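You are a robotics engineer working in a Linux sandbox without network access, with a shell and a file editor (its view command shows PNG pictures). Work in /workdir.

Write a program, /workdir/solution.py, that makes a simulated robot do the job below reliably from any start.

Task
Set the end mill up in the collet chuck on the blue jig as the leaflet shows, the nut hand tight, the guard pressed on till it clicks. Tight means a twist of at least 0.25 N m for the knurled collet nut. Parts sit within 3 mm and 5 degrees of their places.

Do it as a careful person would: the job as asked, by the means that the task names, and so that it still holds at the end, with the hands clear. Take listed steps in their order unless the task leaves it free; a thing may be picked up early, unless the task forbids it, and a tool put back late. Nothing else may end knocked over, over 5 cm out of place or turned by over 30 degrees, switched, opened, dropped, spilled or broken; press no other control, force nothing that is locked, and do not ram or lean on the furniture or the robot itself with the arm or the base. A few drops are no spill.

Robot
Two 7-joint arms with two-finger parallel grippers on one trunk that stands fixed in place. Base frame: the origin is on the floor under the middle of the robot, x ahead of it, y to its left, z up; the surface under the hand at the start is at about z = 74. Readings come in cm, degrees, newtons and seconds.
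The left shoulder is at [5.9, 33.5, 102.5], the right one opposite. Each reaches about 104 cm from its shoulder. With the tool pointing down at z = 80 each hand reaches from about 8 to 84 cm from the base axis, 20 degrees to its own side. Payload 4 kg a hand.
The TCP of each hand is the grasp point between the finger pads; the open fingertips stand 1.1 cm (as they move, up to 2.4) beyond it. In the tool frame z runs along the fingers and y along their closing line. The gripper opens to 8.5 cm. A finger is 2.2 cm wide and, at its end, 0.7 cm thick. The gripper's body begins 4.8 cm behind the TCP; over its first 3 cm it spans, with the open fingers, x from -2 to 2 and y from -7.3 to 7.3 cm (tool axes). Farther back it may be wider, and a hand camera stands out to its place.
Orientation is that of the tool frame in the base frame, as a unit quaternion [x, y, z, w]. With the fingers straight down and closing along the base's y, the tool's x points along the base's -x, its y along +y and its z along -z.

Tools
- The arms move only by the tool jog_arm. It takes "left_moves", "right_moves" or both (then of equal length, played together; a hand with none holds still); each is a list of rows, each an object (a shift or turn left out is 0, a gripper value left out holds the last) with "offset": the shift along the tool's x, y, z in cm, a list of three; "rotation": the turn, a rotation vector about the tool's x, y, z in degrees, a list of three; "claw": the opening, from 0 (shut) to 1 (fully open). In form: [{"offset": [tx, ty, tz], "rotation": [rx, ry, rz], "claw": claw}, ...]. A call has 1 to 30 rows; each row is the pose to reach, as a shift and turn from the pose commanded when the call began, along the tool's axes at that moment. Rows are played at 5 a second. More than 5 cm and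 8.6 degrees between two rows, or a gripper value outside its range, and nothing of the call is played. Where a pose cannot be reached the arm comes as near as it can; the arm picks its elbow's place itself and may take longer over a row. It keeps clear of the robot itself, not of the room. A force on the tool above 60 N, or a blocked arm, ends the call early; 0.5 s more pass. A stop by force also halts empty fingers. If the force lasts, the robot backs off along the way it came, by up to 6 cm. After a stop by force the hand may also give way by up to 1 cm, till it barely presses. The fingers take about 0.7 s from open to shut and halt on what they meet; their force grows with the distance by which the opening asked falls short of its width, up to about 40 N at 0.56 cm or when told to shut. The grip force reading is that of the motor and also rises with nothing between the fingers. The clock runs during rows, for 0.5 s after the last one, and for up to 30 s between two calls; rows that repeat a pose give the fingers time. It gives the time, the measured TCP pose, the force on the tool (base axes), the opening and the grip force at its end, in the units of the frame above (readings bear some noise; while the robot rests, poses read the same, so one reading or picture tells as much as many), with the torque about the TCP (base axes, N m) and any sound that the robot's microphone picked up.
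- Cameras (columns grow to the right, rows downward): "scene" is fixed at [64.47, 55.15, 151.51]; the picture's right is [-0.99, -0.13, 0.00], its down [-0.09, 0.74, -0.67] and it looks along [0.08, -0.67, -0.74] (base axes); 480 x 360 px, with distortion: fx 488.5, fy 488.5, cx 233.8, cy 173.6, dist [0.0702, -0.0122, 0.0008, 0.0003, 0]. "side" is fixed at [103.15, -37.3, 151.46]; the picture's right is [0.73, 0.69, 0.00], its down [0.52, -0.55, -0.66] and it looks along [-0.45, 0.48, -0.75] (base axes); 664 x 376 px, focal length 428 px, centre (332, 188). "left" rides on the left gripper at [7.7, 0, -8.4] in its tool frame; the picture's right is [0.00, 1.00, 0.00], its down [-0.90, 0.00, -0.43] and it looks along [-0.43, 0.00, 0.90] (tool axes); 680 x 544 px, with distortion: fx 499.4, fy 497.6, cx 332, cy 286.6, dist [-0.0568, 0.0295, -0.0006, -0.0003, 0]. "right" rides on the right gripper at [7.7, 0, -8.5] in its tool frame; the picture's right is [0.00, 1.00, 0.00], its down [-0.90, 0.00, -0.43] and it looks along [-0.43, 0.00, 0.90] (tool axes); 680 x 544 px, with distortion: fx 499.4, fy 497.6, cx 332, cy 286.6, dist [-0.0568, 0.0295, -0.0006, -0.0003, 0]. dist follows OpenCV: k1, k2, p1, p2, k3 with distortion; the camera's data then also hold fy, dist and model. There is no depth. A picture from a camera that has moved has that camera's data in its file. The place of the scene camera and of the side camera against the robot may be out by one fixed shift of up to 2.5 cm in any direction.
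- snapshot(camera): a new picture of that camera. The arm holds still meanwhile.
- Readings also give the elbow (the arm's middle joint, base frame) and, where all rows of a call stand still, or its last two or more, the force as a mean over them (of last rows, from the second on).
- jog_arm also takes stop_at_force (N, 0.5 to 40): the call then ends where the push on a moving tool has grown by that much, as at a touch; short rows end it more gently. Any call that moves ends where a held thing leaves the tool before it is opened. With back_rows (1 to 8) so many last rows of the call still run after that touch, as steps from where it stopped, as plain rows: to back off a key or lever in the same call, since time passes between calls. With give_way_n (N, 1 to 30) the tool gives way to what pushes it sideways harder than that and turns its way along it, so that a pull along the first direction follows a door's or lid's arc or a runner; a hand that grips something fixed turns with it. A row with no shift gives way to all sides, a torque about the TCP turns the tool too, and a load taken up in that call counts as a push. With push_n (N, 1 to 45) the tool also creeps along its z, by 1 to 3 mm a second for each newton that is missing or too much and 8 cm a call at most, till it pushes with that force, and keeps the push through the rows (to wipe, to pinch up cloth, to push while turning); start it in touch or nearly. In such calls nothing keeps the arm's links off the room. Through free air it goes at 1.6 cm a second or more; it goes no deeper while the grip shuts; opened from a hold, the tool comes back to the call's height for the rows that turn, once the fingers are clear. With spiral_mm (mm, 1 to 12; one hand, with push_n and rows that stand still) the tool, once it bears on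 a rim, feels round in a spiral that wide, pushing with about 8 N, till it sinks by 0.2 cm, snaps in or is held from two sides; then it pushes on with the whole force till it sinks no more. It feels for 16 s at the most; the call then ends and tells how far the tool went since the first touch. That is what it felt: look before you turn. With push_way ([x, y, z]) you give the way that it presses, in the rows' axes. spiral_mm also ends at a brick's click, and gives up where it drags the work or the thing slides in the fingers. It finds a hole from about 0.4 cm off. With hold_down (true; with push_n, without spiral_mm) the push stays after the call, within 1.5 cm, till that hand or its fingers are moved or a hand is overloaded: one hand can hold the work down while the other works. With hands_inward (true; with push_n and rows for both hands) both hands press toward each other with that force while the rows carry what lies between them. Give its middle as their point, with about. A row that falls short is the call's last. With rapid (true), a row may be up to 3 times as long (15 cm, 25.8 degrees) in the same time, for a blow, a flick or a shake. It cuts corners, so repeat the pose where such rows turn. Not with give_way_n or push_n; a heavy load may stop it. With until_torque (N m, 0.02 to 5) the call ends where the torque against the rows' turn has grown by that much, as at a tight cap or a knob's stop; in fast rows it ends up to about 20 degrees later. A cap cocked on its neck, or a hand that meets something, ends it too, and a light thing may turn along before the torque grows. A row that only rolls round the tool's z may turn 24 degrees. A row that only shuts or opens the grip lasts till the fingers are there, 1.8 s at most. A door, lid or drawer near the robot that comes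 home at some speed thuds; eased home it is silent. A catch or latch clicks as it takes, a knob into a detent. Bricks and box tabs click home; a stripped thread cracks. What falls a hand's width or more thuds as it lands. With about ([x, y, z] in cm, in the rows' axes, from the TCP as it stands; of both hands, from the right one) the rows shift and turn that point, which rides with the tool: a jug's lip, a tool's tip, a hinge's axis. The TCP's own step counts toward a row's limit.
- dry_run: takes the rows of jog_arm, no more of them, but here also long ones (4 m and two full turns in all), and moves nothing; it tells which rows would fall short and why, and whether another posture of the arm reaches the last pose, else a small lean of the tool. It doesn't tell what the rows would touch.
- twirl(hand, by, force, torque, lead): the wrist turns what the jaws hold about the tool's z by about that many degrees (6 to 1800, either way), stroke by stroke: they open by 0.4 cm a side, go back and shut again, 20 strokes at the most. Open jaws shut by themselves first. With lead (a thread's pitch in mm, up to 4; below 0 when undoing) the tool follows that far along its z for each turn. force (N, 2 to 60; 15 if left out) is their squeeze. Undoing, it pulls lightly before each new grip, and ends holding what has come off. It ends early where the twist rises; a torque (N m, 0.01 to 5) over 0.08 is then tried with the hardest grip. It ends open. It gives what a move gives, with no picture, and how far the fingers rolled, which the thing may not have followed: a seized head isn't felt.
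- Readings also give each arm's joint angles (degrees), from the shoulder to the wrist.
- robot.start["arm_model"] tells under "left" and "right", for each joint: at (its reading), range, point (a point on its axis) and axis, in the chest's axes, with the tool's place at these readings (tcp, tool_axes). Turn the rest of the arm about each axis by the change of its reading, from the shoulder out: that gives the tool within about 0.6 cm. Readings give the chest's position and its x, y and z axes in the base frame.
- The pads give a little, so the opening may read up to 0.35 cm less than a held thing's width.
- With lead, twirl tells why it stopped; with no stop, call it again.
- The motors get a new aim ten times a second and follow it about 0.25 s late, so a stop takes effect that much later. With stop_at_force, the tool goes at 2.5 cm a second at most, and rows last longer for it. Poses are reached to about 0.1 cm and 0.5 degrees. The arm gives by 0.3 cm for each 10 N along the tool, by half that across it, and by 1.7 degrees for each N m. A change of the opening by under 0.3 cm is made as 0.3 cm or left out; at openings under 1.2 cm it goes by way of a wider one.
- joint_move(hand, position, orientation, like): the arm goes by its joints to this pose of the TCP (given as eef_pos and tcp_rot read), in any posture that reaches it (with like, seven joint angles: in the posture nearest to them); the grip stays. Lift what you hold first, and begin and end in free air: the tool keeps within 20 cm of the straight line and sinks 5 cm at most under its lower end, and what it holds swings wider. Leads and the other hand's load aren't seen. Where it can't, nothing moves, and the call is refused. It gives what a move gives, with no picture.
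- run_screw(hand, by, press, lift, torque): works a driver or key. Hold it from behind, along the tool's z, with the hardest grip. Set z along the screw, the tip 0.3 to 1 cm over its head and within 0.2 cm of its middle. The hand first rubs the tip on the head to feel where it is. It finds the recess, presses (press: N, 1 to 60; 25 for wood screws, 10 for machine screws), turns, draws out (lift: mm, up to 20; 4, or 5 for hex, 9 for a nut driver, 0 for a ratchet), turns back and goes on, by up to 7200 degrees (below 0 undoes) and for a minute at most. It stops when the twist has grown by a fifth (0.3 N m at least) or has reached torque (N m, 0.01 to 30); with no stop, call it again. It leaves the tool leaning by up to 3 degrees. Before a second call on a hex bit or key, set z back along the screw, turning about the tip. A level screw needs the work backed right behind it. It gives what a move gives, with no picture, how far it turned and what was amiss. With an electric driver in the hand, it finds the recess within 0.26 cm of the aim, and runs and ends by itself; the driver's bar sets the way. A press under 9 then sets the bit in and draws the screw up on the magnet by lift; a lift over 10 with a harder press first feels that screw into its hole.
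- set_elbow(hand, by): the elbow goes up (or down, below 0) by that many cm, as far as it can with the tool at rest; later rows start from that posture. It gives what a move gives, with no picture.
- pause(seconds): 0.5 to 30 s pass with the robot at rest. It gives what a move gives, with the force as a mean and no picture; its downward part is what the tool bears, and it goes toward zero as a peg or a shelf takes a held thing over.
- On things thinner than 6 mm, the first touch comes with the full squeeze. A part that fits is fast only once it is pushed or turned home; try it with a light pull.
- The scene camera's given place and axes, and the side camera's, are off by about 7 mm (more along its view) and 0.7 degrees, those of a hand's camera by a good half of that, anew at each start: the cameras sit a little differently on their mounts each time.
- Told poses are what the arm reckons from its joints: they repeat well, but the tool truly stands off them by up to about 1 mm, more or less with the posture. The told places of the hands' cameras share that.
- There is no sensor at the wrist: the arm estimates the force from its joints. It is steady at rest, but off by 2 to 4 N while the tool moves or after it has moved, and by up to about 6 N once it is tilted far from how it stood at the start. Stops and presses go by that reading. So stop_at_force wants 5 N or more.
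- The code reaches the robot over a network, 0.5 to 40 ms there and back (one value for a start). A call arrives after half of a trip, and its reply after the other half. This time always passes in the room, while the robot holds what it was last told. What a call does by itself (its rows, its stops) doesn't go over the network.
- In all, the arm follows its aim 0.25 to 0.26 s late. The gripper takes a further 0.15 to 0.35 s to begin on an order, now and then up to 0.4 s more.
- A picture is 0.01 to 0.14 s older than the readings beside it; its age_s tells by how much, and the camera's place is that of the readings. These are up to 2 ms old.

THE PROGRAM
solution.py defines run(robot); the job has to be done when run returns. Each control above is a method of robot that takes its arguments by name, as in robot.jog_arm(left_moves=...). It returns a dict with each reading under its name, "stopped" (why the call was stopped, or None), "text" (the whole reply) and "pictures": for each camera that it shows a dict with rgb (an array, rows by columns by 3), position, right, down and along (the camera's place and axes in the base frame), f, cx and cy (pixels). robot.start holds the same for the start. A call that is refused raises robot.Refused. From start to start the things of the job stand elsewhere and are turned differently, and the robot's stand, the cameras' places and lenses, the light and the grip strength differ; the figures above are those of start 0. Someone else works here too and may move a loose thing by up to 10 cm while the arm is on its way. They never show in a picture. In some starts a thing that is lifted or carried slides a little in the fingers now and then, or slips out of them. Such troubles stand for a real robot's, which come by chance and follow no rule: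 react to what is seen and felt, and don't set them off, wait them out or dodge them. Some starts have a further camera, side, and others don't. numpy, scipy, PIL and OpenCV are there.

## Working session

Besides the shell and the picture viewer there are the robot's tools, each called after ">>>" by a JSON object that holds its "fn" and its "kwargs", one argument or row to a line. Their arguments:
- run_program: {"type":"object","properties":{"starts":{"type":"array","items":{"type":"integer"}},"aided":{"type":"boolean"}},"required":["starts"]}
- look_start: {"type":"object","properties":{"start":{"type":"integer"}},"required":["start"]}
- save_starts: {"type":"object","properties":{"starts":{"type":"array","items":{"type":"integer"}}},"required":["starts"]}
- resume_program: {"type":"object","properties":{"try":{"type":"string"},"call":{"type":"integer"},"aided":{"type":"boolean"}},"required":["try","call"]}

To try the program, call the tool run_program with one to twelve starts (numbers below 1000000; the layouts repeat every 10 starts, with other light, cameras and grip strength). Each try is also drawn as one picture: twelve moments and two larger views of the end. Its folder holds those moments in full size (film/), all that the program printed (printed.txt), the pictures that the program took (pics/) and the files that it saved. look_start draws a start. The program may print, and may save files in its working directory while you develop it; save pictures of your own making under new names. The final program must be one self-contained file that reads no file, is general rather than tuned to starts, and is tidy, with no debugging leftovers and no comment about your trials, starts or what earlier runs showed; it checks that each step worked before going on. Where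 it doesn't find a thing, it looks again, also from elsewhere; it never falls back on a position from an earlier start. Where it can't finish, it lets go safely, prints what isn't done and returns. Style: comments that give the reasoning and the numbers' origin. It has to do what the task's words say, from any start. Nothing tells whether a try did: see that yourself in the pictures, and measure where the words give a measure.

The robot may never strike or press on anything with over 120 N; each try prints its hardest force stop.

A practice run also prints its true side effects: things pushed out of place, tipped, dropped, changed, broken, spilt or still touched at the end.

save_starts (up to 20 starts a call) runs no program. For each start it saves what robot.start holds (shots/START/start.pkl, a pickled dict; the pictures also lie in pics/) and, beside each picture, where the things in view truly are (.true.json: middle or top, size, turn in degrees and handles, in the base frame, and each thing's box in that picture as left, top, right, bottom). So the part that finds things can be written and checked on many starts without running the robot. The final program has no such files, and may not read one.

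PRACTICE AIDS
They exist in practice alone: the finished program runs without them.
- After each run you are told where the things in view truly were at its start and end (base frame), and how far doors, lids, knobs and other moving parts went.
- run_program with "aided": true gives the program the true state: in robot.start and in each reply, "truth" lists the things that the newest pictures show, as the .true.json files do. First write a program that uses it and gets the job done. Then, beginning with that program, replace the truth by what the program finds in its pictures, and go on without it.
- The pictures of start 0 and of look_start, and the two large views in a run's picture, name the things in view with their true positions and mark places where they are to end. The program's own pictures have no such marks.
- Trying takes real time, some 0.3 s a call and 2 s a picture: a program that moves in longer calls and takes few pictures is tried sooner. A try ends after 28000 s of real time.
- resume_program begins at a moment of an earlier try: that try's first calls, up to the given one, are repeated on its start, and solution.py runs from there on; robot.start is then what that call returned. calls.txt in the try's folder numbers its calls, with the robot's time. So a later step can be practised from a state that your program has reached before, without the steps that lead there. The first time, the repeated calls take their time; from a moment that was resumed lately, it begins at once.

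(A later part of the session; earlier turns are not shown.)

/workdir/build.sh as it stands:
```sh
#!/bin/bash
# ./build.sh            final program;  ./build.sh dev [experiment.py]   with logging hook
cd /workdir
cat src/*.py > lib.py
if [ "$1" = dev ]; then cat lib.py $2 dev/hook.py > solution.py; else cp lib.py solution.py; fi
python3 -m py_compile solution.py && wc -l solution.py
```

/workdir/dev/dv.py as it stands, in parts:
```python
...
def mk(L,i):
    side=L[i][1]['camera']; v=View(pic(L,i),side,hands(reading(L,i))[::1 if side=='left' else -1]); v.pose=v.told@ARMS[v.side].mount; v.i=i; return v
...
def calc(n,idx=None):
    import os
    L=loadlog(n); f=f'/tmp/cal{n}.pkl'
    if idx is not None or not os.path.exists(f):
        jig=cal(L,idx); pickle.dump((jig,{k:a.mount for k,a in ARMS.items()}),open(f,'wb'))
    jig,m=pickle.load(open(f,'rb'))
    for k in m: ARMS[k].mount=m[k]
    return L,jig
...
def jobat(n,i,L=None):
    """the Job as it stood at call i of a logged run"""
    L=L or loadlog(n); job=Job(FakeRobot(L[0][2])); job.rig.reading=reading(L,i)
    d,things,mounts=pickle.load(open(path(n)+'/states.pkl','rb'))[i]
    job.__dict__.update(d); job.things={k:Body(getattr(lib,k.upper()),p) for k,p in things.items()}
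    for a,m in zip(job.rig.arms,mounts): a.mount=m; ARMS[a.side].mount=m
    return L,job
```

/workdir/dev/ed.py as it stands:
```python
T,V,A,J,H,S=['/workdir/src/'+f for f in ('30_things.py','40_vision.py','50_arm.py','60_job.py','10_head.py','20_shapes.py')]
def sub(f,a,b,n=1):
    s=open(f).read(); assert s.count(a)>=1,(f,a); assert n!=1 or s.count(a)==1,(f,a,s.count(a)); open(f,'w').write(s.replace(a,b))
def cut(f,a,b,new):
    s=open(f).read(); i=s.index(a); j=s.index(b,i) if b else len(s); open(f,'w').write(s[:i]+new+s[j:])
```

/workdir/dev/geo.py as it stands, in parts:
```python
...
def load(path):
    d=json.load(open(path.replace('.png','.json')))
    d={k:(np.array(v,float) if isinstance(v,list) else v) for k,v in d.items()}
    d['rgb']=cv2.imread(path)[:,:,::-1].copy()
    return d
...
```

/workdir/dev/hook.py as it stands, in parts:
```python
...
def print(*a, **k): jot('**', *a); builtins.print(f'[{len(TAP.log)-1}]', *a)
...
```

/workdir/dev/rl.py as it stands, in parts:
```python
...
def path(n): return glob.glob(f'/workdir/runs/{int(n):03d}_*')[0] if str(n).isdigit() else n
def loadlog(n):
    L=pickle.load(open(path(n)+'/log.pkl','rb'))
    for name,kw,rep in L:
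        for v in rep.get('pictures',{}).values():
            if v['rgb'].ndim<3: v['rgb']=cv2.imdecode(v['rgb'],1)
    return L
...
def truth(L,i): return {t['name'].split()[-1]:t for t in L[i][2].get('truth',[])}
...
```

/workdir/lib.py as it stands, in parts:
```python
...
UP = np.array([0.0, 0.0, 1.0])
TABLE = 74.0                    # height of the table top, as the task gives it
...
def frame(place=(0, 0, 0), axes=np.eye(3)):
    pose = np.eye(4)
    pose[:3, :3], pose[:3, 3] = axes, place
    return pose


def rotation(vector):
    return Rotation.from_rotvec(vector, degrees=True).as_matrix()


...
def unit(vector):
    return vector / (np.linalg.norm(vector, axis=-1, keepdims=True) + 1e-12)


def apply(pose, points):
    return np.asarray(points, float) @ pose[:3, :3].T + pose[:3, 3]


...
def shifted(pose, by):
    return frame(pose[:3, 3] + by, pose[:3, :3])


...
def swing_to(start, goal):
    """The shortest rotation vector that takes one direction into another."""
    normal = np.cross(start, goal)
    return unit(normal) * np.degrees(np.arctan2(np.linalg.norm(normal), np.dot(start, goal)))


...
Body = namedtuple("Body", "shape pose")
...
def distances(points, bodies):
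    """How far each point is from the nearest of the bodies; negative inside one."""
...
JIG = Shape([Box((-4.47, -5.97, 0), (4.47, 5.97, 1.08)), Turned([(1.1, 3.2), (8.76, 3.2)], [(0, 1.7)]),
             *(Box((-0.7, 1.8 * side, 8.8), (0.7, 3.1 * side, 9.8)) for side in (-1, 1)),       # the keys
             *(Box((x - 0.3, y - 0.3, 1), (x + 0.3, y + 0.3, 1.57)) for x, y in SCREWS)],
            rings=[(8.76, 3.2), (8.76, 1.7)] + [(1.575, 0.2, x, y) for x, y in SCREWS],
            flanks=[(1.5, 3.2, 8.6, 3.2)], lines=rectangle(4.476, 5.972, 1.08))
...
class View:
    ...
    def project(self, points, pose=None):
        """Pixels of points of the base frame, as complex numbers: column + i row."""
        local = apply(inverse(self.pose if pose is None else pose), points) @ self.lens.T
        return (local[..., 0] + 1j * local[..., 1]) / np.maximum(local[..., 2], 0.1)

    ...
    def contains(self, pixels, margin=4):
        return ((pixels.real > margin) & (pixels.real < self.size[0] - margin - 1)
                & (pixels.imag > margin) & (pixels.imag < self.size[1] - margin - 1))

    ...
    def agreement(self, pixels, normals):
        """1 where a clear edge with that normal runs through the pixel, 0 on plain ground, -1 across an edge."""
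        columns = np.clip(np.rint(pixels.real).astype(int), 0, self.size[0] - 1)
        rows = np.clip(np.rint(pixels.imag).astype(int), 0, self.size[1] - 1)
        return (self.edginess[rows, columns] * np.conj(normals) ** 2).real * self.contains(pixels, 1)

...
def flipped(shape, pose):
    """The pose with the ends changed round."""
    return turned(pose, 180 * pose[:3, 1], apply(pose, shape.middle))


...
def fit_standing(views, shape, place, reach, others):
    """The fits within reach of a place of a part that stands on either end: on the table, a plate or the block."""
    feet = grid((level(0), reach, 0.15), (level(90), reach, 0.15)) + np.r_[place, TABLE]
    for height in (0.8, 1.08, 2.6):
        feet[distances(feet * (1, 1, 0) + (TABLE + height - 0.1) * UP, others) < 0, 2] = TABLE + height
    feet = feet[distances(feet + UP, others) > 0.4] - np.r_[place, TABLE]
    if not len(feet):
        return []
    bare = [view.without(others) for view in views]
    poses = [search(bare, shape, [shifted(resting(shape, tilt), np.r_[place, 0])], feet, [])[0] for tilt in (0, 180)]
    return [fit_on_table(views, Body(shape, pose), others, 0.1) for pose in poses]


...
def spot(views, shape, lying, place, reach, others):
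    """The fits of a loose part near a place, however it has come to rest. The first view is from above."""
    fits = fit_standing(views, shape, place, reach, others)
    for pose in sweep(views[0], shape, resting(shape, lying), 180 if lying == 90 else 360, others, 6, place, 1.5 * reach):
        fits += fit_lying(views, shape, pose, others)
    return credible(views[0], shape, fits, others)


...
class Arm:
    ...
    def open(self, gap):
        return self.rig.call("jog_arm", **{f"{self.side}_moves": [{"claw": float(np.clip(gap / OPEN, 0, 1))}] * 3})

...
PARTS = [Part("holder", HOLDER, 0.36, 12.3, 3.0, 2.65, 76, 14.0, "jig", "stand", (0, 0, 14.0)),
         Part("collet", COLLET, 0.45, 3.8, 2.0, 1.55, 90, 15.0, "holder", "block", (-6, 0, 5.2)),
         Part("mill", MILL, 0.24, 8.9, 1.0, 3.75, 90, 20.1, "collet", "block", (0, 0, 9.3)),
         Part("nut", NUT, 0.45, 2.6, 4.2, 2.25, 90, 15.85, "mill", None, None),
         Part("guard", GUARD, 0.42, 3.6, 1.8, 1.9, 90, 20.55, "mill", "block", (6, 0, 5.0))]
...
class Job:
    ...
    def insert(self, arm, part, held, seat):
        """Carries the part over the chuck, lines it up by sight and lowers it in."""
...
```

```bash
cd /workdir && cat /tmp/l1.py; cat /tmp/l2.py; cat /tmp/l5.py; cat /tmp/l6.py; cat dev/rl.py; grep -h "mill candidate" runs/028_start23/notes.txt | cut -c1-120 | head -70
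```

```text
from dv import *
ims=[]
cases=[(19,0,(54,64,68)),(19,1,(90,100,104)),(19,2,(123,133,137)),(19,3,(163,173,178)),(21,1,(60,71,77)),(21,4,(101,112,118)),(21,4,(101,104,109)),(21,2,(143,154,160))]
for n,k,idx in cases:
    L,jig=calc(n); part=PARTS[k]; V=[mk(L,i) for i in idx]; t=time.time()
    st=pickle.load(open(path(n)+'/states.pkl','rb'))[idx[0]][1] if n>19 else dict(jig=jig,stand=frame((74.9,21.15,74),rotation([0,0,29.1])),block=frame((69.25,-17.6,73.95),rotation([0,0,-82.8])))
    st['nut']=frame((59.6,-6.45,76.6))
    if n==19 and k<2: st['mill']=frame((69.3,-17.55,83.3))
    if n==19: st['guard']=frame((70.0,-23.5,79))
    O=[Body(getattr(lib,kk.upper()),p) for kk,p in st.items() if kk!=part.name]
    c=np.array(truth(L,idx[0])[part.name]['centre']); print(n,part.name,c,truth(L,idx[0])[part.name]['tilt'])
    F=spot(V[:2],part.shape,76 if k==0 else 90,c[:2]+(3,-2),10,O); print('  t',round(time.time()-t,1))
    for p,s in F[:4]: print('   ',apply(p,part.shape.middle),p[:3,2],round(s,2))
    F=spot(V,part.shape,76 if k==0 else 90,apply(F[0][0],part.shape.middle)[:2],2,O); print('  t',round(time.time()-t,1))
    for p,s in F[:3]: print('   =>',apply(p,part.shape.middle),p[:3,2],round(s,2),round(scores(V,Body(part.shape,flipped(part.shape,p)),O)[0],2),np.round([flutes(V,p),flutes(V,flipped(part.shape,p))],1) if k==2 else '')
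from dv import *
import lib
lib.note=lambda *w: print(*[f"@{x[:3,3]} {np.degrees(x[:2,2])}" if getattr(x,'shape',0)==(4,4) else x for x in w])
L,job=jobat('runs/023_start6',86)
for idx,reach in (((83,86),12),((83,86,92),2)):
    t=time.time(); F=job.candidates([mk(L,i) for i in idx],PARTS[1],np.array([71.3,-19.7]) if reach>2 else np.array([71.7,-20.9]),reach); print(time.time()-t)
# rank of the true pose in the sweep over logged top views
from dv import *
import lib
def others_for(n,L,i,part):
    if isinstance(n,str): return jobat(n,i,L)[1].others(part.name)
    _,jig=calc(n)
    st=pickle.load(open(path(n)+'/states.pkl','rb'))[i][1] if n>19 else dict(jig=jig,stand=frame((74.9,21.15,74),rotation([0,0,29.1])),block=frame((69.25,-17.6,73.95),rotation([0,0,-82.8])))
    st['nut']=frame((59.6,-6.45,76.6))
    if n==19 and part.name in('holder','collet'): st['mill']=frame((69.3,-17.55,83.3))
    if n==19: st['guard']=frame((70.0,-23.5,79))
    return [Body(getattr(lib,kk.upper()),p) for kk,p in st.items() if kk!=part.name]
cases=[(19,0,range(54,69)),(19,1,range(90,105)),(21,1,range(60,78)),(21,4,range(101,119)),(21,2,range(143,161)),('runs/026_start20',1,range(80,260)),('runs/023_start6',1,range(82,100))]
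for n,k,idx in cases:
    L=loadlog(n); part=PARTS[k]; out=[]
    for i in idx:
        if L[i][0]!='snapshot': continue
        O=others_for(n,L,i,part); v=mk(L,i)
        if v.pose[2,2]>-0.93: continue
        T=truth(L,i)
        if part.name not in T: continue
        c=np.array(T[part.name]['centre'])
        if not v.contains(v.project(c),25) or hidden(c[None]+UP*.5,v.pose[:3,3],v.hands)[0]: continue
        F=sweep(v,part.shape,resting(part.shape,part.lying),180 if k else 360,O,20,c[:2]+(3,-2),18)
        d=[np.linalg.norm(apply(p,part.shape.middle)[:2]-c[:2]) for p in F]
        out.append((i,next((r for r,x in enumerate(d) if x<1),None)))
    print(n,part.name,out)
from dv import *
import lib
lib.note=lambda *w: print('   ',*[f"@{x[:3,3]} {np.degrees(x[:2,2])}" if getattr(x,'shape',0)==(4,4) else (round(x,2) if isinstance(x,float) else x) for x in w])
L,job=jobat('runs/026_start20',81)
P=PARTS[1]
for idx,place,reach in (((81,84),(70.4,-3.9),12),((88,91),(78,0),12),((101,104,108),(68.5,-7.4),2),((111,114,118),(68.5,-7.4),2),((127,130,134),(68.5,-7.4),2),((152,155,159),(68.5,-7.4),2),((178,181,185),(69,-12.3),2)):
    print(idx,[L[i][0] for i in idx]); t=time.time(); F=job.candidates([mk(L,i) for i in idx],P,np.array(place),reach); print(time.time()-t)
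V=[mk(L,i) for i in (101,104,108)]; F=job.candidates(V,P,np.array((68.5,-7.4)),2)
tile([overlay(v,[Body(P.shape,F[0][0])],job.others()) for v in V],3,'/tmp/a.png')
"""replay-log helpers"""
import sys,pickle,glob; sys.path[:0]=['/workdir','/workdir/dev']
import numpy as np, cv2
from lm import tile
np.set_printoptions(suppress=True,precision=2,linewidth=200)
def path(n): return glob.glob(f'/workdir/runs/{int(n):03d}_*')[0] if str(n).isdigit() else n
def loadlog(n):
    L=pickle.load(open(path(n)+'/log.pkl','rb'))
    for name,kw,rep in L:
        for v in rep.get('pictures',{}).values():
            if v['rgb'].ndim<3: v['rgb']=cv2.imdecode(v['rgb'],1)
    return L
def pic(L,i): return next(iter(L[i][2]['pictures'].values()))
def reading(L,i):
    while 'left_eef_pos' not in L[i][2]: i-=1
    return L[i][2]
def truth(L,i): return {t['name'].split()[-1]:t for t in L[i][2].get('truth',[])}
if __name__=='__main__':
    L=loadlog(sys.argv[1]); idx=eval(sys.argv[4]) if len(sys.argv)>4 else range(len(L)); sc=float(sys.argv[3]); ims=[]
    for i in idx:
        if i>=len(L) or L[i][0]!='snapshot': continue
        im=cv2.resize(pic(L,i)['rgb'],None,fx=sc,fy=sc,interpolation=cv2.INTER_CUBIC if sc>1 else cv2.INTER_AREA)
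        cv2.putText(im,f"{i} {L[i][1]['camera']}",(3,14),0,0.5,(255,0,0),1); ims.append(im)
    tile(ims,int(sys.argv[2]),'/tmp/a.png')
[161 497s] mill candidate 0.73 [73.03 -3.52 74.5 ] [ 1. -0. -0.]   T [85.6, -24.0, 74.5] 153.0 90 [73.9, 75.1]
[161 497s] mill candidate 0.55 [ 89.4  -13.12  74.52] [ 0.14  0.99 -0.  ]   T [85.6, -24.0, 74.5] 153.0 90 [73.9, 75.1]
[161 497s] mill candidate 0.55 [ 85.66 -23.89  74.52] [ 0.46  0.89 -0.  ]   T [85.6, -24.0, 74.5] 153.0 90 [73.9, 75.1]
[171 532s] mill candidate 0.15 [70.78 -3.07 79.54] [-0.  0.  1.]   T [85.6, -24.0, 74.5] 153.0 90 [73.9, 75.1]
[171 532s] mill candidate 0.15 [70.81 -3.08 79.55] [ 0.  0. -1.]   T [85.6, -24.0, 74.5] 153.0 90 [73.9, 75.1]
[177 555s] mill candidate 0.55 [ 89.29 -15.83  74.39] [0.15 0.99 0.  ]   T [85.6, -24.0, 74.5] 153.0 90 [73.9, 75.1]
[177 555s] mill candidate 0.54 [89.81 -9.3  74.59] [0.15 0.99 0.  ]   T [85.6, -24.0, 74.5] 153.0 90 [73.9, 75.1]
[177 555s] mill candidate 0.48 [ 89.7  -13.16  74.65] [ 0.14  0.99 -0.  ]   T [85.6, -24.0, 74.5] 153.0 90 [73.9, 75.1]
[183 603s] mill candidate 0.60 [ 85.78 -23.98  74.44] [ 0.4   0.92 -0.  ]   T [85.6, -24.0, 74.5] 153.0 90 [73.9, 75.1]
[183 603s] mill candidate 0.55 [ 89.6  -11.57  74.49] [ 0.14  0.99 -0.  ]   T [85.6, -24.0, 74.5] 153.0 90 [73.9, 75.1]
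[183 603s] mill candidate 0.54 [90.76 -3.52 74.56] [0.15 0.99 0.  ]   T [85.6, -24.0, 74.5] 153.0 90 [73.9, 75.1]
[193 632s] mill candidate 0.57 [ 85.6  -23.91  74.46] [ 0.46  0.89 -0.  ]   T [85.6, -24.0, 74.5] 153.0 90 [73.9, 75.1]
[193 632s] mill candidate 0.45 [ 87.46 -21.13  74.29] [0.15 0.99 0.  ]   T [85.6, -24.0, 74.5] 153.0 90 [73.9, 75.1]
[193 632s] mill candidate 0.43 [ 84.77 -25.52  74.52] [0.47 0.88 0.  ]   T [85.6, -24.0, 74.5] 153.0 90 [73.9, 75.1]
[199 689s] mill candidate 0.56 [ 85.63 -23.93  74.47] [0.46 0.89 0.  ]   T [85.6, -24.0, 74.5] 153.0 90 [73.9, 75.1]
[199 689s] mill candidate 0.55 [ 91.   -30.64  74.45] [-0.93  0.36 -0.  ]   T [85.6, -24.0, 74.5] 153.0 90 [73.9, 75.1]
[199 689s] mill candidate 0.53 [ 89.35 -13.11  74.53] [0.15 0.99 0.  ]   T [85.6, -24.0, 74.5] 153.0 90 [73.9, 75.1]
[209 737s] mill candidate 0.56 [ 85.58 -23.95  74.47] [0.46 0.89 0.  ]   T [85.6, -24.0, 74.5] 153.0 90 [73.9, 75.1]
[209 737s] mill candidate 0.48 [ 87.85 -25.13  74.57] [ 0.14  0.99 -0.  ]   T [85.6, -24.0, 74.5] 153.0 90 [73.9, 75.1]
[209 737s] mill candidate 0.45 [ 87.4  -21.41  74.26] [0.15 0.99 0.  ]   T [85.6, -24.0, 74.5] 153.0 90 [73.9, 75.1]
[215 818s] mill candidate 0.68 [73.07 -3.5  74.51] [ 1. -0.  0.]   T [85.6, -24.0, 74.5] 153.0 90 [73.9, 75.1]
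[215 818s] mill candidate 0.52 [ 91.11 -30.64  74.5 ] [-0.93  0.37 -0.  ]   T [85.6, -24.0, 74.5] 153.0 90 [73.9, 75.1]
[215 818s] mill candidate 0.48 [ 89.56 -11.58  74.52] [ 0.14  0.99 -0.  ]   T [85.6, -24.0, 74.5] 153.0 90 [73.9, 75.1]
[225 877s] mill candidate 0.04 [74.97 -3.13 79.52] [-0.  0.  1.]   T [85.6, -24.0, 74.5] 153.0 90 [73.9, 75.1]
[225 877s] mill candidate 0.03 [74.95 -3.13 79.53] [ 0. -0. -1.]   T [85.6, -24.0, 74.5] 153.0 90 [73.9, 75.1]
[237 945s] mill candidate 0.44 [ 91.2  -29.38  74.48] [-1.    0.08 -0.  ]   T [85.6, -24.0, 74.5] 153.0 90 [73.9, 75.1]
[237 945s] mill candidate 0.36 [ 89.55 -29.46  78.45] [0. 0. 1.]   T [85.6, -24.0, 74.5] 153.0 90 [73.9, 75.1]
[237 945s] mill candidate 0.34 [ 89.14 -29.42  78.45] [-0. -0. -1.]   T [85.6, -24.0, 74.5] 153.0 90 [73.9, 75.1]
[243 1016s] mill candidate 0.55 [ 91.44 -29.17  74.5 ] [-1.    0.03 -0.  ]   T [85.6, -24.0, 74.5] 153.0 90 [73.9, 75.1]
[243 1016s] mill candidate 0.55 [ 85.65 -23.94  74.41] [0.46 0.89 0.  ]   T [85.6, -24.0, 74.5] 153.0 90 [73.9, 75.1]
[243 1016s] mill candidate 0.50 [ 87.87 -29.19  78.45] [-0.  0. -1.]   T [85.6, -24.0, 74.5] 153.0 90 [73.9, 75.1]
[254 1080s] mill candidate 0.44 [ 91.16 -29.76  74.5 ] [-0.99  0.17 -0.  ]   T [85.6, -24.0, 74.5] 153.0 90 [73.9, 75.1]
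[254 1080s] mill candidate 0.40 [ 93.86 -30.1   74.52] [-0.99  0.14  0.  ]   T [85.6, -24.0, 74.5] 153.0 90 [73.9, 75.1]
[254 1080s] mill candidate 0.35 [ 92.23 -25.95  74.18] [ 0.14  0.99 -0.  ]   T [85.6, -24.0, 74.5] 153.0 90 [73.9, 75.1]
[260 1144s] mill candidate 0.60 [ 85.4  -23.71  74.46] [ 0.48  0.88 -0.  ]   T [85.6, -24.0, 74.5] 153.0 90 [73.9, 75.1]
[260 1144s] mill candidate 0.45 [ 87.45 -21.45  74.27] [0.16 0.99 0.  ]   T [85.6, -24.0, 74.5] 153.0 90 [73.9, 75.1]
[260 1144s] mill candidate 0.39 [ 84.67 -25.77  74.47] [0.46 0.89 0.  ]   T [85.6, -24.0, 74.5] 153.0 90 [73.9, 75.1]
[270 1203s] mill candidate 0.58 [ 85.64 -23.94  74.59] [ 0.43  0.9  -0.  ]   T [85.6, -24.0, 74.5] 153.0 90 [73.9, 75.1]
[270 1203s] mill candidate 0.55 [ 87.86 -25.12  74.41] [0.14 0.99 0.  ]   T [85.6, -24.0, 74.5] 153.0 90 [73.9, 75.1]
[270 1203s] mill candidate 0.41 [ 84.69 -25.66  74.45] [0.46 0.89 0.  ]   T [85.6, -24.0, 74.5] 153.0 90 [73.9, 75.1]
[276 1276s] mill candidate 0.55 [ 85.48 -24.16  74.49] [ 0.46  0.89 -0.  ]   T [85.6, -24.0, 74.5] 153.0 90 [73.9, 75.1]
[276 1276s] mill candidate 0.55 [ 91.01 -30.65  74.41] [-0.93  0.36 -0.  ]   T [85.6, -24.0, 74.5] 153.0 90 [73.9, 75.1]
[276 1276s] mill candidate 0.50 [ 89.49 -11.97  74.53] [0.15 0.99 0.  ]   T [85.6, -24.0, 74.5] 153.0 90 [73.9, 75.1]
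[286 1337s] mill candidate 0.57 [ 85.63 -23.92  74.5 ] [0.46 0.89 0.  ]   T [85.6, -24.0, 74.5] 153.0 90 [73.9, 75.1]
[286 1337s] mill candidate 0.53 [ 87.82 -25.12  74.43] [0.16 0.99 0.  ]   T [85.6, -24.0, 74.5] 153.0 90 [73.9, 75.1]
[286 1337s] mill candidate 0.46 [ 87.42 -21.41  74.31] [0.15 0.99 0.  ]   T [85.6, -24.0, 74.5] 153.0 90 [73.9, 75.1]
[292 1417s] mill candidate 0.58 [ 85.63 -23.92  74.47] [0.46 0.89 0.  ]   T [85.6, -24.0, 74.5] 153.0 90 [73.9, 75.1]
[292 1417s] mill candidate 0.53 [ 90.85 -30.57  74.47] [-0.93  0.36 -0.  ]   T [85.6, -24.0, 74.5] 153.0 90 [73.9, 75.1]
[292 1417s] mill candidate 0.51 [ 89.51 -11.99  74.53] [0.15 0.99 0.  ]   T [85.6, -24.0, 74.5] 153.0 90 [73.9, 75.1]
[302 1479s] mill candidate 0.66 [ 85.63 -23.88  74.35] [0.46 0.89 0.  ]   T [85.6, -24.0, 74.5] 153.0 90 [73.9, 75.1]
[302 1479s] mill candidate 0.51 [ 87.84 -25.18  74.48] [0.16 0.99 0.  ]   T [85.6, -24.0, 74.5] 153.0 90 [73.9, 75.1]
[302 1479s] mill candidate 0.47 [ 84.7  -25.69  74.35] [ 0.46  0.89 -0.  ]   T [85.6, -24.0, 74.5] 153.0 90 [73.9, 75.1]
[308 1556s] mill candidate 0.72 [73.09 -3.65 74.37] [ 1.   -0.01  0.  ]   T [85.6, -24.0, 74.5] 153.0 90 [73.9, 75.1]
[308 1556s] mill candidate 0.52 [ 91.15 -30.63  74.52] [-0.93  0.37 -0.  ]   T [85.6, -24.0, 74.5] 153.0 90 [73.9, 75.1]
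[308 1556s] mill candidate 0.51 [89.86 -9.7  74.52] [0.14 0.99 0.  ]   T [85.6, -24.0, 74.5] 153.0 90 [73.9, 75.1]
[318 1613s] mill candidate 0.74 [72.95 -3.49 74.32] [-1.   -0.01 -0.  ]   T [85.6, -24.0, 74.5] 153.0 90 [73.9, 75.1]
[318 1613s] mill candidate 0.38 [71.27 -3.5  74.33] [-1.   -0.01  0.  ]   T [85.6, -24.0, 74.5] 153.0 90 [73.9, 75.1]
[318 1613s] mill candidate 0.11 [75.26 -3.2  79.44] [ 0. -0. -1.]   T [85.6, -24.0, 74.5] 153.0 90 [73.9, 75.1]
[324 1664s] mill candidate 0.73 [73.08 -3.44 74.51] [ 1. -0.  0.]   T [85.6, -24.0, 74.5] 153.0 90 [73.9, 75.1]
[324 1664s] mill candidate 0.68 [59.32  4.24 74.62] [1.   0.07 0.  ]   T [85.6, -24.0, 74.5] 153.0 90 [73.9, 75.1]
[324 1664s] mill candidate 0.62 [60.08  3.9  74.94] [1.   0.07 0.  ]   T [85.6, -24.0, 74.5] 153.0 90 [73.9, 75.1]
[334 1722s] mill candidate 0.05 [74.99 -3.2  79.46] [-0.  0.  1.]   T [85.6, -24.0, 74.5] 153.0 90 [73.9, 75.1]
[334 1722s] mill candidate 0.05 [75.   -3.19 79.45] [ 0. -0. -1.]   T [85.6, -24.0, 74.5] 153.0 90 [73.9, 75.1]
[345 1777s] mill candidate 0.39 [58.67  3.59 75.13] [ 1.    0.06 -0.01]   T [85.6, -24.0, 74.5] 153.0 90 [73.9, 75.1]
[345 1777s] mill candidate 0.39 [58.68  3.59 75.13] [ 1.    0.06 -0.01]   T [85.6, -24.0, 74.5] 153.0 90 [73.9, 75.1]
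[345 1777s] mill candidate 0.34 [59.95  3.66 75.12] [ 1.    0.06 -0.  ]   T [85.6, -24.0, 74.5] 153.0 90 [73.9, 75.1]
[359 1871s] mill candidate 0.51 [59.73  3.02 74.56] [ 0.99  0.13 -0.03]   T [85.6, -24.0, 74.5] 153.0 90 [73.9, 75.1]
[359 1871s] mill candidate 0.49 [60.05  3.   74.55] [0.99 0.11 0.03]   T [85.6, -24.0, 74.5] 153.0 90 [73.9, 75.1]
[359 1871s] mill candidate 0.48 [54.51  6.1  75.25] [-0.15  0.99 -0.01]   T [85.6, -24.0, 74.5] 153.0 90 [73.9, 75.1]
[369 1925s] mill candidate 0.41 [60.71  2.89 74.43] [ 0.99  0.15 -0.  ]   T [85.6, -24.0, 74.5] 153.0 90 [73.9, 75.1]
```

```bash
cd /workdir && ls runs/028_start23 && cat runs/028_start23/printed.txt | tail -5; ls shots/3 shots/3/pics; python3 -c "
import json;d=json.load(open('/workdir/shots/3/pics/000_scene.true.json'));print(json.dumps(d)[:2500])"
```

```text
calls.txt
film
film.png
log.pkl
notes.txt
pics
printed.txt
solution.py
states.pkl
[302] To put the mill in place: there is no room to take the mill.
[318] To put the mill in place: there is no room to take the mill.
[369] To put the mill in place: there is no room to take the mill.
[386] To put the mill in place: there is no room to take the mill.
[404] Not done: put the mill in place, put the nut in place, tighten the nut, put the guard in place, press the guard on.
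shots/3:
pics
start.pkl

shots/3/pics:
000_left.json
000_left.png
000_left.true.json
000_right.json
000_right.png
000_right.true.json
000_scene.json
000_scene.png
000_scene.true.json
000_side.json
000_side.png
000_side.true.json
{"time_s": 0.0, "things": [{"name": "taper holder", "centre": [59.3, 8.9, 81.8], "size": [4.3, 4.6, 12.3], "yaw": -52.0, "tilt": 0, "foot_top_z": [75.7, 88.0], "box": [221, 230, 240, 255]}, {"name": "collet", "centre": [75.5, -14.8, 77.3], "size": [2.0, 2.0, 3.8], "yaw": -99.0, "tilt": 0, "foot_top_z": [75.4, 79.2], "box": [212, 153, 220, 165]}, {"name": "long end mill", "centre": [74.6, -20.7, 78.8], "size": [1.0, 1.0, 8.9], "yaw": -99.0, "tilt": 0, "foot_top_z": [74.4, 83.3], "box": [226, 131, 230, 149]}, {"name": "knurled collet nut", "centre": [65.1, -7.9, 75.3], "size": [4.2, 4.2, 2.6], "yaw": -117.0, "tilt": 0, "foot_top_z": [74.0, 76.6], "box": [231, 188, 247, 207]}, {"name": "tip guard", "centre": [73.6, -26.6, 77.2], "size": [1.8, 1.8, 3.6], "yaw": -99.0, "tilt": 0, "foot_top_z": [75.4, 79.0], "box": [238, 126, 245, 136]}, {"name": "holder stand", "centre": [59.3, 8.9, 78.4], "size": [10.0, 10.0, 8.8], "yaw": -87.0, "tilt": 0, "foot_top_z": [74.0, 82.8], "box": [204, 236, 257, 286]}, {"name": "collet block", "centre": [74.6, -20.7, 75.3], "size": [17.0, 5.0, 2.6], "yaw": -99.0, "tilt": 0, "foot_top_z": [74.0, 76.6], "box": [203, 124, 253, 177]}]}
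```

```bash
cd /workdir && python3 - <<'E'
import sys; sys.path.insert(0,'dev')
from ed import *
sub(V,"""    for height in (0.8, 1.08, 2.6):
        feet[distances(feet * (1, 1, 0) + (TABLE + height - 0.1) * UP, others) < 0, 2] = TABLE + height
""","""    for height in (0.8, 1.08, 2.6):                 # felt for a little under their tops, which are known to 0.15 cm
        feet[distances(feet * (1, 1, 0) + (TABLE + 0.85 * height) * UP, others) < 0, 2] = TABLE + height
""")
E
./build.sh && cat > /tmp/f1.py <<'E'
from dv import *
import lib,re
P=PARTS[2]
def fl(views,pose,ang=45,off=(0,)):
    tot=w=0
    for view in views:
        px=view.project(apply(pose,np.outer(np.linspace(-3,-0.3,40),UP))); al=px[-1]-px[0]
        for o in off:
            q=px+1j*al/abs(al)*o*499/np.linalg.norm(view.pose[:3,3]-pose[:3,3])
            tot+=view.agreement(q,al/abs(al)*np.exp(-1j*np.radians(ang))).mean()*abs(al); w+=abs(al)
    return tot/w
out=[]
for run in ('runs/028_start23','runs/028_start22'):
    L=loadlog(run); seen={}
    for l in open(run+'/notes.txt'):
        m=re.match(r'\[(\d+) \d+s\] mill candidate (\S+) \[(.*?)\] \[(.*?)\]   T \[(.*?)\]',l)
        if not m: continue
        i=int(m[1]); s=float(m[2]); c=np.array(m[3].split(),float); ax=unit(np.array(m[4].split(),float)); T=np.array(m[5].split(','),float)
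        if s<0.25: continue
        snaps=[k for k in range(i,i-16,-1) if L[k][0]=='snapshot']
        _,job=jobat(run,i,L); Vs=[]
        for k in snaps:
            v=mk(L,k); Vs.insert(0,v)
            if v.pose[2,2]<-0.93: break
        pose=frame((0,0,0),rotation(swing_to(UP,ax) if ax[2]>-.99 else [180,0,0])); pose=shifted(pose,c-apply(pose,P.shape.middle))
        r=[max(fl(Vs,p,a,o) for p in (pose,flipped(P.shape,pose))) for a,o in ((45,(0,)),(45,(-.2,0,.2)),(35,(-.2,0,.2)),(55,(-.2,0,.2)))]
        out.append((np.linalg.norm(c-T)<0.7,len(Vs),s,np.round(r,2),c,i))
for o in sorted(out,key=lambda o:(o[0],o[1],o[3][0])): print(*o)
E
./py /tmp/f1.py
```

```text
1575 solution.py
False 2 0.27 [-0.1  -0.05 -0.13  0.07] [63.74  3.35 74.45] 376
False 2 0.43 [-0.07 -0.01 -0.01  0.2 ] [ 54.8  -14.05  74.42] 225
False 2 0.55 [-0.05  0.01 -0.14  0.16] [ 89.29 -15.83  74.39] 177
False 2 0.53 [-0.05 -0.01 -0.23  0.22] [ 89.35 -13.11  74.53] 199
False 2 0.51 [-0.05 -0.01 -0.23  0.22] [ 89.51 -11.99  74.53] 292
False 2 0.28 [-0.05 -0.07 -0.14  0.  ] [62.36  2.82 75.56] 376
False 2 0.55 [-0.04 -0.03 -0.07  0.01] [ 91.01 -30.65  74.41] 276
False 2 0.55 [-0.03 -0.03 -0.07  0.02] [ 91.   -30.64  74.45] 199
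False 2 0.5 [-0.03  0.   -0.24  0.24] [ 89.49 -11.97  74.53] 276
False 2 0.53 [-0.03 -0.02 -0.07  0.02] [ 90.85 -30.57  74.47] 292
False 2 0.55 [-0.02  0.   -0.24  0.24] [ 89.6  -11.57  74.49] 183
False 2 0.52 [-0.02 -0.02 -0.06  0.02] [ 91.11 -30.64  74.5 ] 215
False 2 0.52 [-0.02 -0.03 -0.06 -0.  ] [ 91.15 -30.63  74.52] 308
False 2 0.48 [-0.01 -0.   -0.1   0.09] [ 89.7  -13.16  74.65] 177
False 2 0.51 [-0.01  0.02 -0.19  0.23] [89.86 -9.7  74.52] 308
False 2 0.48 [-0.01 -0.01 -0.17  0.16] [54.51  6.1  75.25] 359
False 2 0.59 [-0.01 -0.01 -0.24  0.22] [87.02 -5.31 74.47] 180
False 2 0.54 [ 0.    0.   -0.22  0.22] [89.81 -9.3  74.59] 177
False 2 0.54 [-0.    0.   -0.22  0.23] [90.76 -3.52 74.56] 183
False 2 0.48 [-0.    0.01 -0.18  0.21] [ 89.56 -11.58  74.52] 215
False 2 0.36 [ 0.   -0.03 -0.1   0.05] [ 89.55 -29.46  78.45] 237
False 2 0.34 [-0.   -0.05 -0.13  0.06] [ 89.14 -29.42  78.45] 237
False 2 0.68 [ 0.01  0.   -0.29  0.3 ] [73.07 -3.5  74.51] 215
False 2 0.73 [ 0.01  0.03 -0.17  0.22] [73.08 -3.44 74.51] 324
False 2 0.47 [ 0.01  0.01 -0.04  0.11] [64.54  7.95 74.58] 392
False 2 0.55 [ 0.02  0.03 -0.02  0.11] [ 91.44 -29.17  74.5 ] 243
False 2 0.39 [ 0.02 -0.01 -0.05  0.18] [ 84.67 -25.77  74.47] 260
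False 2 0.72 [ 0.02  0.01 -0.28  0.29] [73.09 -3.65 74.37] 308
False 2 0.62 [ 0.02  0.02 -0.24  0.28] [60.08  3.9  74.94] 324
False 2 0.49 [ 0.02  0.01 -0.07  0.15] [60.05  3.   74.55] 359
False 2 0.65 [ 0.02 -0.01 -0.26  0.27] [72.93 -3.82 74.56] 180
False 2 0.73 [ 0.03  0.03 -0.25  0.29] [73.03 -3.52 74.5 ] 161
False 2 0.34 [ 0.03  0.03 -0.1   0.15] [61.11  2.62 75.56] 376
False 2 0.51 [ 0.03 -0.    0.    0.07] [63.34  3.63 74.61] 392
False 2 0.55 [ 0.04  0.07 -0.1   0.24] [ 89.4  -13.12  74.52] 161
False 2 0.68 [ 0.04  0.03 -0.23  0.29] [59.32  4.24 74.62] 324
False 2 0.51 [ 0.05  0.03 -0.02  0.12] [59.73  3.02 74.56] 359
False 2 0.54 [ 0.05  0.01 -0.2   0.22] [ 89.77 -12.59  74.4 ] 162
False 2 0.64 [ 0.07  0.05 -0.05  0.14] [60.22  3.09 74.55] 392
False 2 0.59 [ 0.07  0.   -0.2   0.22] [87.1  -5.32 74.41] 162
False 2 0.54 [ 0.07  0.02 -0.2   0.23] [88.37 -8.77 74.4 ] 162
False 2 0.35 [0.08 0.02 0.09 0.03] [ 92.23 -25.95  74.18] 254
False 2 0.35 [0.08 0.04 0.06 0.29] [ 54.66 -10.21  74.52] 225
False 2 0.44 [ 0.09  0.1  -0.01  0.2 ] [ 91.16 -29.76  74.5 ] 254
False 2 0.45 [ 0.09  0.11 -0.02  0.21] [ 87.45 -21.45  74.27] 260
False 2 0.4 [0.1  0.11 0.01 0.2 ] [ 93.86 -30.1   74.52] 254
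False 2 0.5 [0.11 0.11 0.01 0.22] [ 87.87 -29.19  78.45] 243
False 2 0.44 [0.14 0.11 0.01 0.19] [ 91.2  -29.38  74.48] 237
False 3 0.29 [-0.05 -0.04 -0.08  0.  ] [61.99  2.45 75.06] 386
False 3 0.43 [-0.02  0.02 -0.04  0.15] [ 84.77 -25.52  74.52] 193
False 3 0.34 [-0.02 -0.02 -0.14  0.11] [59.95  3.66 75.12] 345
False 3 0.45 [-0.02 -0.03 -0.    0.02] [63.5   3.62 74.64] 386
False 3 0.61 [-0.02  0.01 -0.09  0.16] [86.91 -4.32 74.29] 173
False 3 0.39 [-0.01 -0.   -0.13  0.12] [58.67  3.59 75.13] 345
False 3 0.39 [-0.01 -0.   -0.13  0.12] [58.68  3.59 75.13] 345
False 3 0.41 [-0.01 -0.01 -0.18  0.17] [60.71  2.89 74.43] 369
False 3 0.48 [ 0.01  0.02 -0.11  0.18] [ 87.85 -25.13  74.57] 209
False 3 0.5 [ 0.02  0.   -0.15  0.17] [60.22  2.92 74.39] 402
False 3 0.61 [ 0.02  0.02 -0.13  0.16] [87.61 -6.23 74.27] 173
False 3 0.31 [ 0.03  0.03 -0.03  0.09] [60.12  2.03 75.03] 369
False 3 0.55 [ 0.04  0.02 -0.13  0.2 ] [ 87.86 -25.12  74.41] 270
False 3 0.34 [ 0.04  0.02 -0.05  0.09] [60.49  2.48 75.53] 386
False 3 0.32 [ 0.04  0.03 -0.04  0.09] [60.24  2.13 74.93] 402
False 3 0.37 [0.04 0.04 0.05 0.24] [ 54.68 -10.11  74.53] 235
False 3 0.41 [ 0.06  0.01 -0.04  0.16] [ 84.69 -25.66  74.45] 270
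False 3 0.53 [ 0.06  0.02 -0.15  0.19] [ 87.82 -25.12  74.43] 286
False 3 0.51 [ 0.07  0.03 -0.15  0.2 ] [ 87.84 -25.18  74.48] 302
False 3 0.47 [ 0.07  0.02 -0.07  0.18] [ 84.7  -25.69  74.35] 302
False 3 0.44 [ 0.1   0.04 -0.04  0.19] [ 54.78 -13.84  74.54] 235
False 3 0.74 [ 0.12  0.07 -0.12  0.26] [72.95 -3.49 74.32] 318
False 3 0.38 [0.13 0.14 0.14 0.21] [71.27 -3.5  74.33] 318
False 3 0.46 [0.14 0.13 0.04 0.2 ] [ 87.42 -21.41  74.31] 286
False 3 0.34 [0.14 0.13 0.17 0.11] [58.17  2.81 74.61] 402
False 3 0.45 [ 0.16  0.1  -0.01  0.21] [ 87.46 -21.13  74.29] 193
False 3 0.45 [0.16 0.13 0.02 0.21] [ 87.4  -21.41  74.26] 209
False 3 0.34 [0.17 0.16 0.17 0.14] [58.37  2.72 74.61] 369
False 3 0.39 [ 0.19  0.11 -0.06  0.27] [76.39 -8.97 76.7 ] 200
False 3 0.35 [0.42 0.24 0.15 0.31] [77.55 -9.02 74.55] 200
True 2 0.55 [0.1  0.15 0.15 0.28] [ 85.65 -23.94  74.41] 243
True 2 0.55 [0.18 0.25 0.18 0.31] [ 85.66 -23.89  74.52] 161
True 2 0.61 [0.19 0.22 0.13 0.32] [77.79 -9.28 76.09] 180
True 2 0.58 [0.22 0.23 0.14 0.3 ] [ 85.63 -23.92  74.47] 292
True 2 0.59 [0.24 0.14 0.04 0.22] [ 54.71 -12.12  74.5 ] 225
True 2 0.6 [ 0.25  0.13 -0.    0.25] [ 85.4  -23.71  74.46] 260
True 2 0.56 [0.28 0.26 0.18 0.33] [ 85.63 -23.93  74.47] 199
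True 2 0.6 [0.34 0.26 0.16 0.33] [ 85.78 -23.98  74.44] 183
True 2 0.55 [0.37 0.28 0.22 0.31] [ 85.48 -24.16  74.49] 276
True 3 0.57 [0.1  0.17 0.08 0.29] [ 85.63 -23.92  74.5 ] 286
True 3 0.58 [0.11 0.2  0.1  0.32] [ 85.64 -23.94  74.59] 270
True 3 0.53 [0.13 0.2  0.08 0.3 ] [77.67 -9.52 76.3 ] 200
True 3 0.64 [0.14 0.15 0.1  0.2 ] [ 54.74 -12.14  74.53] 235
True 3 0.66 [0.16 0.17 0.05 0.27] [ 85.63 -23.88  74.35] 302
True 3 0.56 [0.18 0.2  0.11 0.26] [ 85.58 -23.95  74.47] 209
True 3 0.57 [0.2  0.18 0.12 0.22] [ 85.6  -23.91  74.46] 193
```

```bash
cd /workdir && cat > /tmp/f2.py <<'E'
from dv import *
import lib,re
P=PARTS[2]
def strip(v,pose):
    a,b=v.project(apply(pose,[(0,0,-8.9),(0,0,0)])); d=(b-a)/178
    g=a+d*np.add.outer(1j*np.arange(-25,26),np.arange(-30,209))
    return cv2.remap(v.rgb,g.real.astype(np.float32),g.imag.astype(np.float32),cv2.INTER_CUBIC).clip(0,255).astype(np.uint8)
def cases():
  for run in ('runs/028_start23','runs/028_start22'):
    L=loadlog(run)
    for l in open(run+'/notes.txt'):
        m=re.match(r'\[(\d+) \d+s\] mill candidate (\S+) \[(.*?)\] \[(.*?)\]   T \[(.*?)\]',l)
        if not m: continue
        i=int(m[1]); s=float(m[2]); c=np.array(m[3].split(),float); ax=unit(np.array(m[4].split(),float)); T=np.array(m[5].split(','),float)
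        if s<0.25: continue
        snaps=[k for k in range(i,i-16,-1) if L[k][0]=='snapshot']
        _,job=jobat(run,i,L); Vs=[]
        for k in snaps:
            v=mk(L,k); Vs.insert(0,v)
            if v.pose[2,2]<-0.93: break
        pose=frame((0,0,0),rotation(swing_to(UP,ax) if ax[2]>-.99 else [180,0,0])); pose=shifted(pose,c-apply(pose,P.shape.middle))
        yield np.linalg.norm(c-T)<0.7,Vs,pose,s,i,job
if __name__=='__main__':
    ims=[]
    for ok,Vs,pose,s,i,job in cases():
        if len(Vs)==3 and (ok or s>.43):
            im=np.hstack([strip(v,pose) for v in Vs]); cv2.putText(im,f'{i} {ok} {s}',(2,10),0,.4,(255,0,0),1); ims.append(im)
    ims+= [ims[0]*0]*(len(ims)%2)
    n=len(ims)//2; cv2.imwrite('/tmp/a.png',np.hstack([np.vstack(ims[:n]),np.vstack(ims[n:])])[...,::-1])
E
./py /tmp/f2.py
```

```text
(no output)
```

View /tmp/a.png

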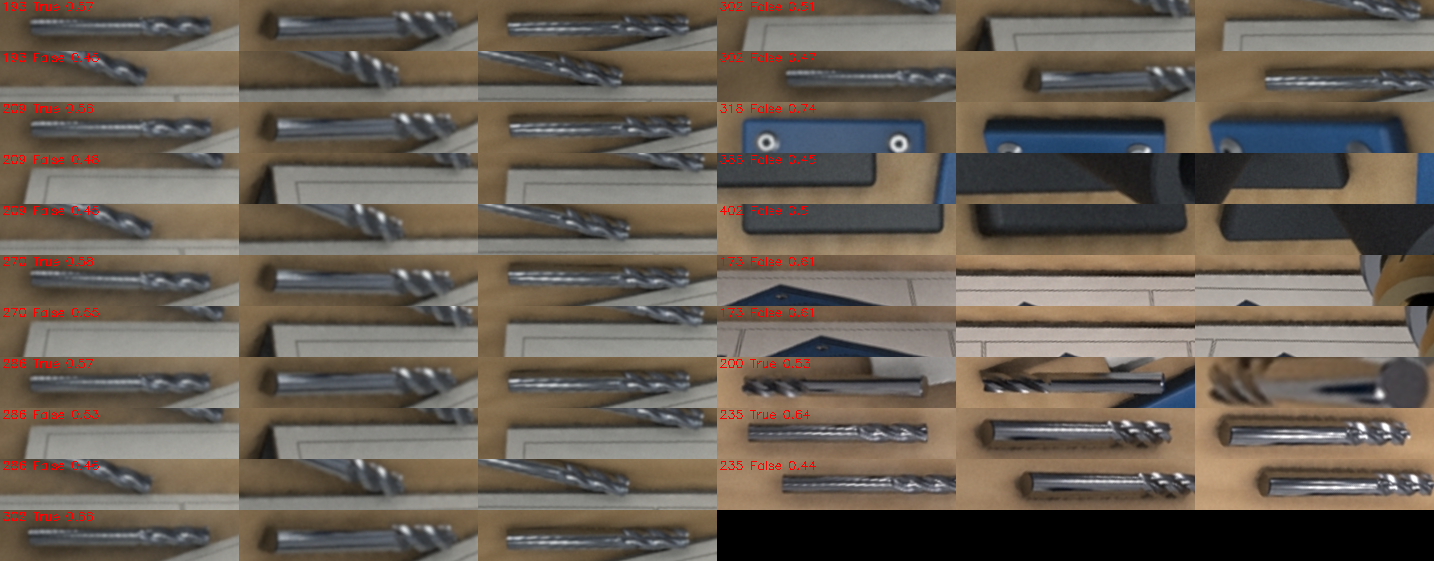

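```bash
cd /workdir && cat > /tmp/f3.py <<'E'
import sys; sys.path.insert(0,'/tmp')
from f2 import *
def band(views,pose,off):
    r=[]
    for v in views:
        px=v.project(apply(pose,np.outer(np.linspace(-3,-0.3,40),UP))); al=px[-1]-px[0]; d=al/abs(al)
        q=np.concatenate([px+1j*d*o*499/np.linalg.norm(v.pose[:3,3]-pose[:3,3]) for o in off])
        e=v.edginess[np.clip(np.rint(q.imag).astype(int),0,543),np.clip(np.rint(q.real).astype(int),0,679)]*v.contains(q)
        r.append((abs(al),np.median((abs(e)+(e*np.conj(d)**2).real)/2)))
    r=np.array(r); return r[:,0]@r[:,1]/r[:,0].sum()
def both(Vs,pose): return np.round([sorted(band(Vs,p,o) for p in (pose,flipped(P.shape,pose)))[::-1] for o in ((0,),(-.2,0,.2))],3).ravel()
out=[]
for ok,Vs,pose,s,i,job in cases(): out.append((ok,len(Vs),s,both(Vs,pose),apply(pose,P.shape.middle),i))
for o in sorted(out,key=lambda o:(o[0],o[3][2])):
    if o[0] or o[3][2]>0.015: print(*o)
for n,idx in ((19,(123,133,137)),(21,(143,154,160))):
    L,jig=calc(n); V=[mk(L,i) for i in idx]; c=np.array(truth(L,idx[0])['mill']['centre'])
    F=spot(V,P.shape,90,c[:2],2,[Body(JIG,jig)]); print(n,F[0][1],apply(F[0][0],P.shape.middle),c,both(V,F[0][0]),both(V[:2],F[0][0]))
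E
./py /tmp/f3.py
```

```text
False 2 0.34 [0.01 0.01 0.02 0.01] [ 89.14 -29.42  78.45] 237
False 2 0.49 [0.03 0.01 0.02 0.01] [60.05  3.   74.55] 359
False 2 0.51 [0.05 0.   0.02 0.01] [59.73  3.02 74.56] 359
False 2 0.47 [0.03 0.01 0.02 0.01] [64.54  7.95 74.58] 392
False 2 0.4 [0.02 0.01 0.02 0.01] [ 93.86 -30.1   74.52] 254
False 2 0.55 [0.03 0.01 0.03 0.  ] [ 89.4  -13.12  74.52] 161
False 2 0.44 [0.03 0.01 0.03 0.01] [ 91.16 -29.76  74.5 ] 254
False 2 0.34 [0.04 0.02 0.03 0.02] [61.11  2.62 75.56] 376
False 2 0.44 [0.02 0.01 0.03 0.02] [ 91.2  -29.38  74.48] 237
False 2 0.5 [0.03 0.01 0.03 0.01] [ 87.87 -29.19  78.45] 243
False 2 0.55 [0.06 0.   0.03 0.  ] [ 91.44 -29.17  74.5 ] 243
False 3 0.45 [0.04 0.03 0.03 0.03] [ 87.46 -21.13  74.29] 193
False 3 0.39 [0.03 0.02 0.03 0.02] [58.67  3.59 75.13] 345
False 3 0.39 [0.02 0.02 0.03 0.02] [58.68  3.59 75.13] 345
False 2 0.28 [0.04 0.04 0.03 0.03] [62.36  2.82 75.56] 376
False 3 0.61 [0.04 0.02 0.03 0.01] [86.91 -4.32 74.29] 173
False 3 0.34 [0.03 0.03 0.04 0.03] [59.95  3.66 75.12] 345
False 3 0.46 [0.05 0.04 0.04 0.03] [ 87.42 -21.41  74.31] 286
False 3 0.45 [0.05 0.05 0.04 0.04] [ 87.4  -21.41  74.26] 209
False 2 0.45 [0.04 0.03 0.04 0.04] [ 87.45 -21.45  74.27] 260
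False 3 0.31 [0.05 0.02 0.04 0.02] [60.12  2.03 75.03] 369
False 3 0.32 [0.04 0.02 0.04 0.02] [60.24  2.13 74.93] 402
False 3 0.39 [0.13 0.04 0.04 0.04] [76.39 -8.97 76.7 ] 200
False 3 0.34 [0.04 0.02 0.05 0.02] [60.49  2.48 75.53] 386
False 2 0.51 [0.07 0.01 0.05 0.01] [63.34  3.63 74.61] 392
False 2 0.39 [0.07 0.02 0.05 0.03] [ 84.67 -25.77  74.47] 260
False 3 0.29 [0.06 0.04 0.06 0.04] [61.99  2.45 75.06] 386
False 2 0.55 [0.05 0.01 0.06 0.01] [ 91.   -30.64  74.45] 199
False 2 0.53 [0.08 0.01 0.06 0.01] [ 90.85 -30.57  74.47] 292
False 2 0.55 [0.04 0.01 0.07 0.  ] [ 91.01 -30.65  74.41] 276
False 3 0.47 [0.1  0.1  0.07 0.03] [ 84.7  -25.69  74.35] 302
False 2 0.27 [0.07 0.03 0.07 0.02] [63.74  3.35 74.45] 376
False 3 0.45 [0.07 0.01 0.08 0.01] [63.5   3.62 74.64] 386
False 2 0.52 [0.09 0.   0.09 0.  ] [ 91.11 -30.64  74.5 ] 215
False 2 0.52 [0.12 0.   0.09 0.  ] [ 91.15 -30.63  74.52] 308
False 3 0.41 [0.11 0.1  0.1  0.04] [ 84.69 -25.66  74.45] 270
False 3 0.43 [0.15 0.09 0.1  0.05] [ 84.77 -25.52  74.52] 193
False 3 0.37 [0.07 0.04 0.11 0.01] [ 54.68 -10.11  74.53] 235
False 3 0.34 [0.1  0.01 0.12 0.01] [58.37  2.72 74.61] 369
False 3 0.34 [0.15 0.02 0.14 0.01] [58.17  2.81 74.61] 402
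False 3 0.38 [0.15 0.   0.17 0.  ] [71.27 -3.5  74.33] 318
False 2 0.35 [0.15 0.06 0.17 0.02] [ 54.66 -10.21  74.52] 225
False 3 0.35 [0.2  0.02 0.18 0.03] [77.55 -9.02 74.55] 200
False 2 0.35 [0.2  0.01 0.2  0.01] [ 92.23 -25.95  74.18] 254
False 3 0.44 [0.29 0.13 0.23 0.09] [ 54.78 -13.84  74.54] 235
False 2 0.43 [0.37 0.1  0.27 0.07] [ 54.8  -14.05  74.42] 225
True 2 0.6 [0.19 0.   0.11 0.01] [ 85.4  -23.71  74.46] 260
True 3 0.53 [0.2  0.   0.19 0.01] [77.67 -9.52 76.3 ] 200
True 3 0.66 [0.34 0.02 0.21 0.01] [ 85.63 -23.88  74.35] 302
True 2 0.6 [0.3  0.02 0.22 0.02] [ 85.78 -23.98  74.44] 183
True 3 0.57 [0.3  0.03 0.24 0.02] [ 85.63 -23.92  74.5 ] 286
True 3 0.58 [0.35 0.01 0.24 0.01] [ 85.64 -23.94  74.59] 270
True 2 0.59 [0.19 0.05 0.26 0.01] [ 54.71 -12.12  74.5 ] 225
True 2 0.56 [0.31 0.01 0.27 0.01] [ 85.63 -23.93  74.47] 199
True 3 0.56 [0.33 0.05 0.27 0.03] [ 85.58 -23.95  74.47] 209
True 3 0.57 [0.29 0.1  0.27 0.03] [ 85.6  -23.91  74.46] 193
True 2 0.58 [0.35 0.01 0.27 0.01] [ 85.63 -23.92  74.47] 292
True 2 0.55 [0.31 0.01 0.29 0.01] [ 85.66 -23.89  74.52] 161
True 2 0.61 [0.37 0.01 0.29 0.  ] [77.79 -9.28 76.09] 180
True 2 0.55 [0.36 0.04 0.31 0.03] [ 85.48 -24.16  74.49] 276
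True 3 0.64 [0.33 0.04 0.35 0.01] [ 54.74 -12.14  74.53] 235
True 2 0.55 [0.67 0.05 0.37 0.  ] [ 85.65 -23.94  74.41] 243
19 0.6510655648418533 [ 59.09 -26.97  78.46] [ 59.1 -26.8  78.4] [0.33 0.02 0.3  0.04] [0.3  0.02 0.25 0.04]
21 0.6975438042283246 [55.33  6.12 74.44] [55.2  6.2 74.5] [0.2  0.03 0.21 0.01] [0.34 0.02 0.27 0.01]
```

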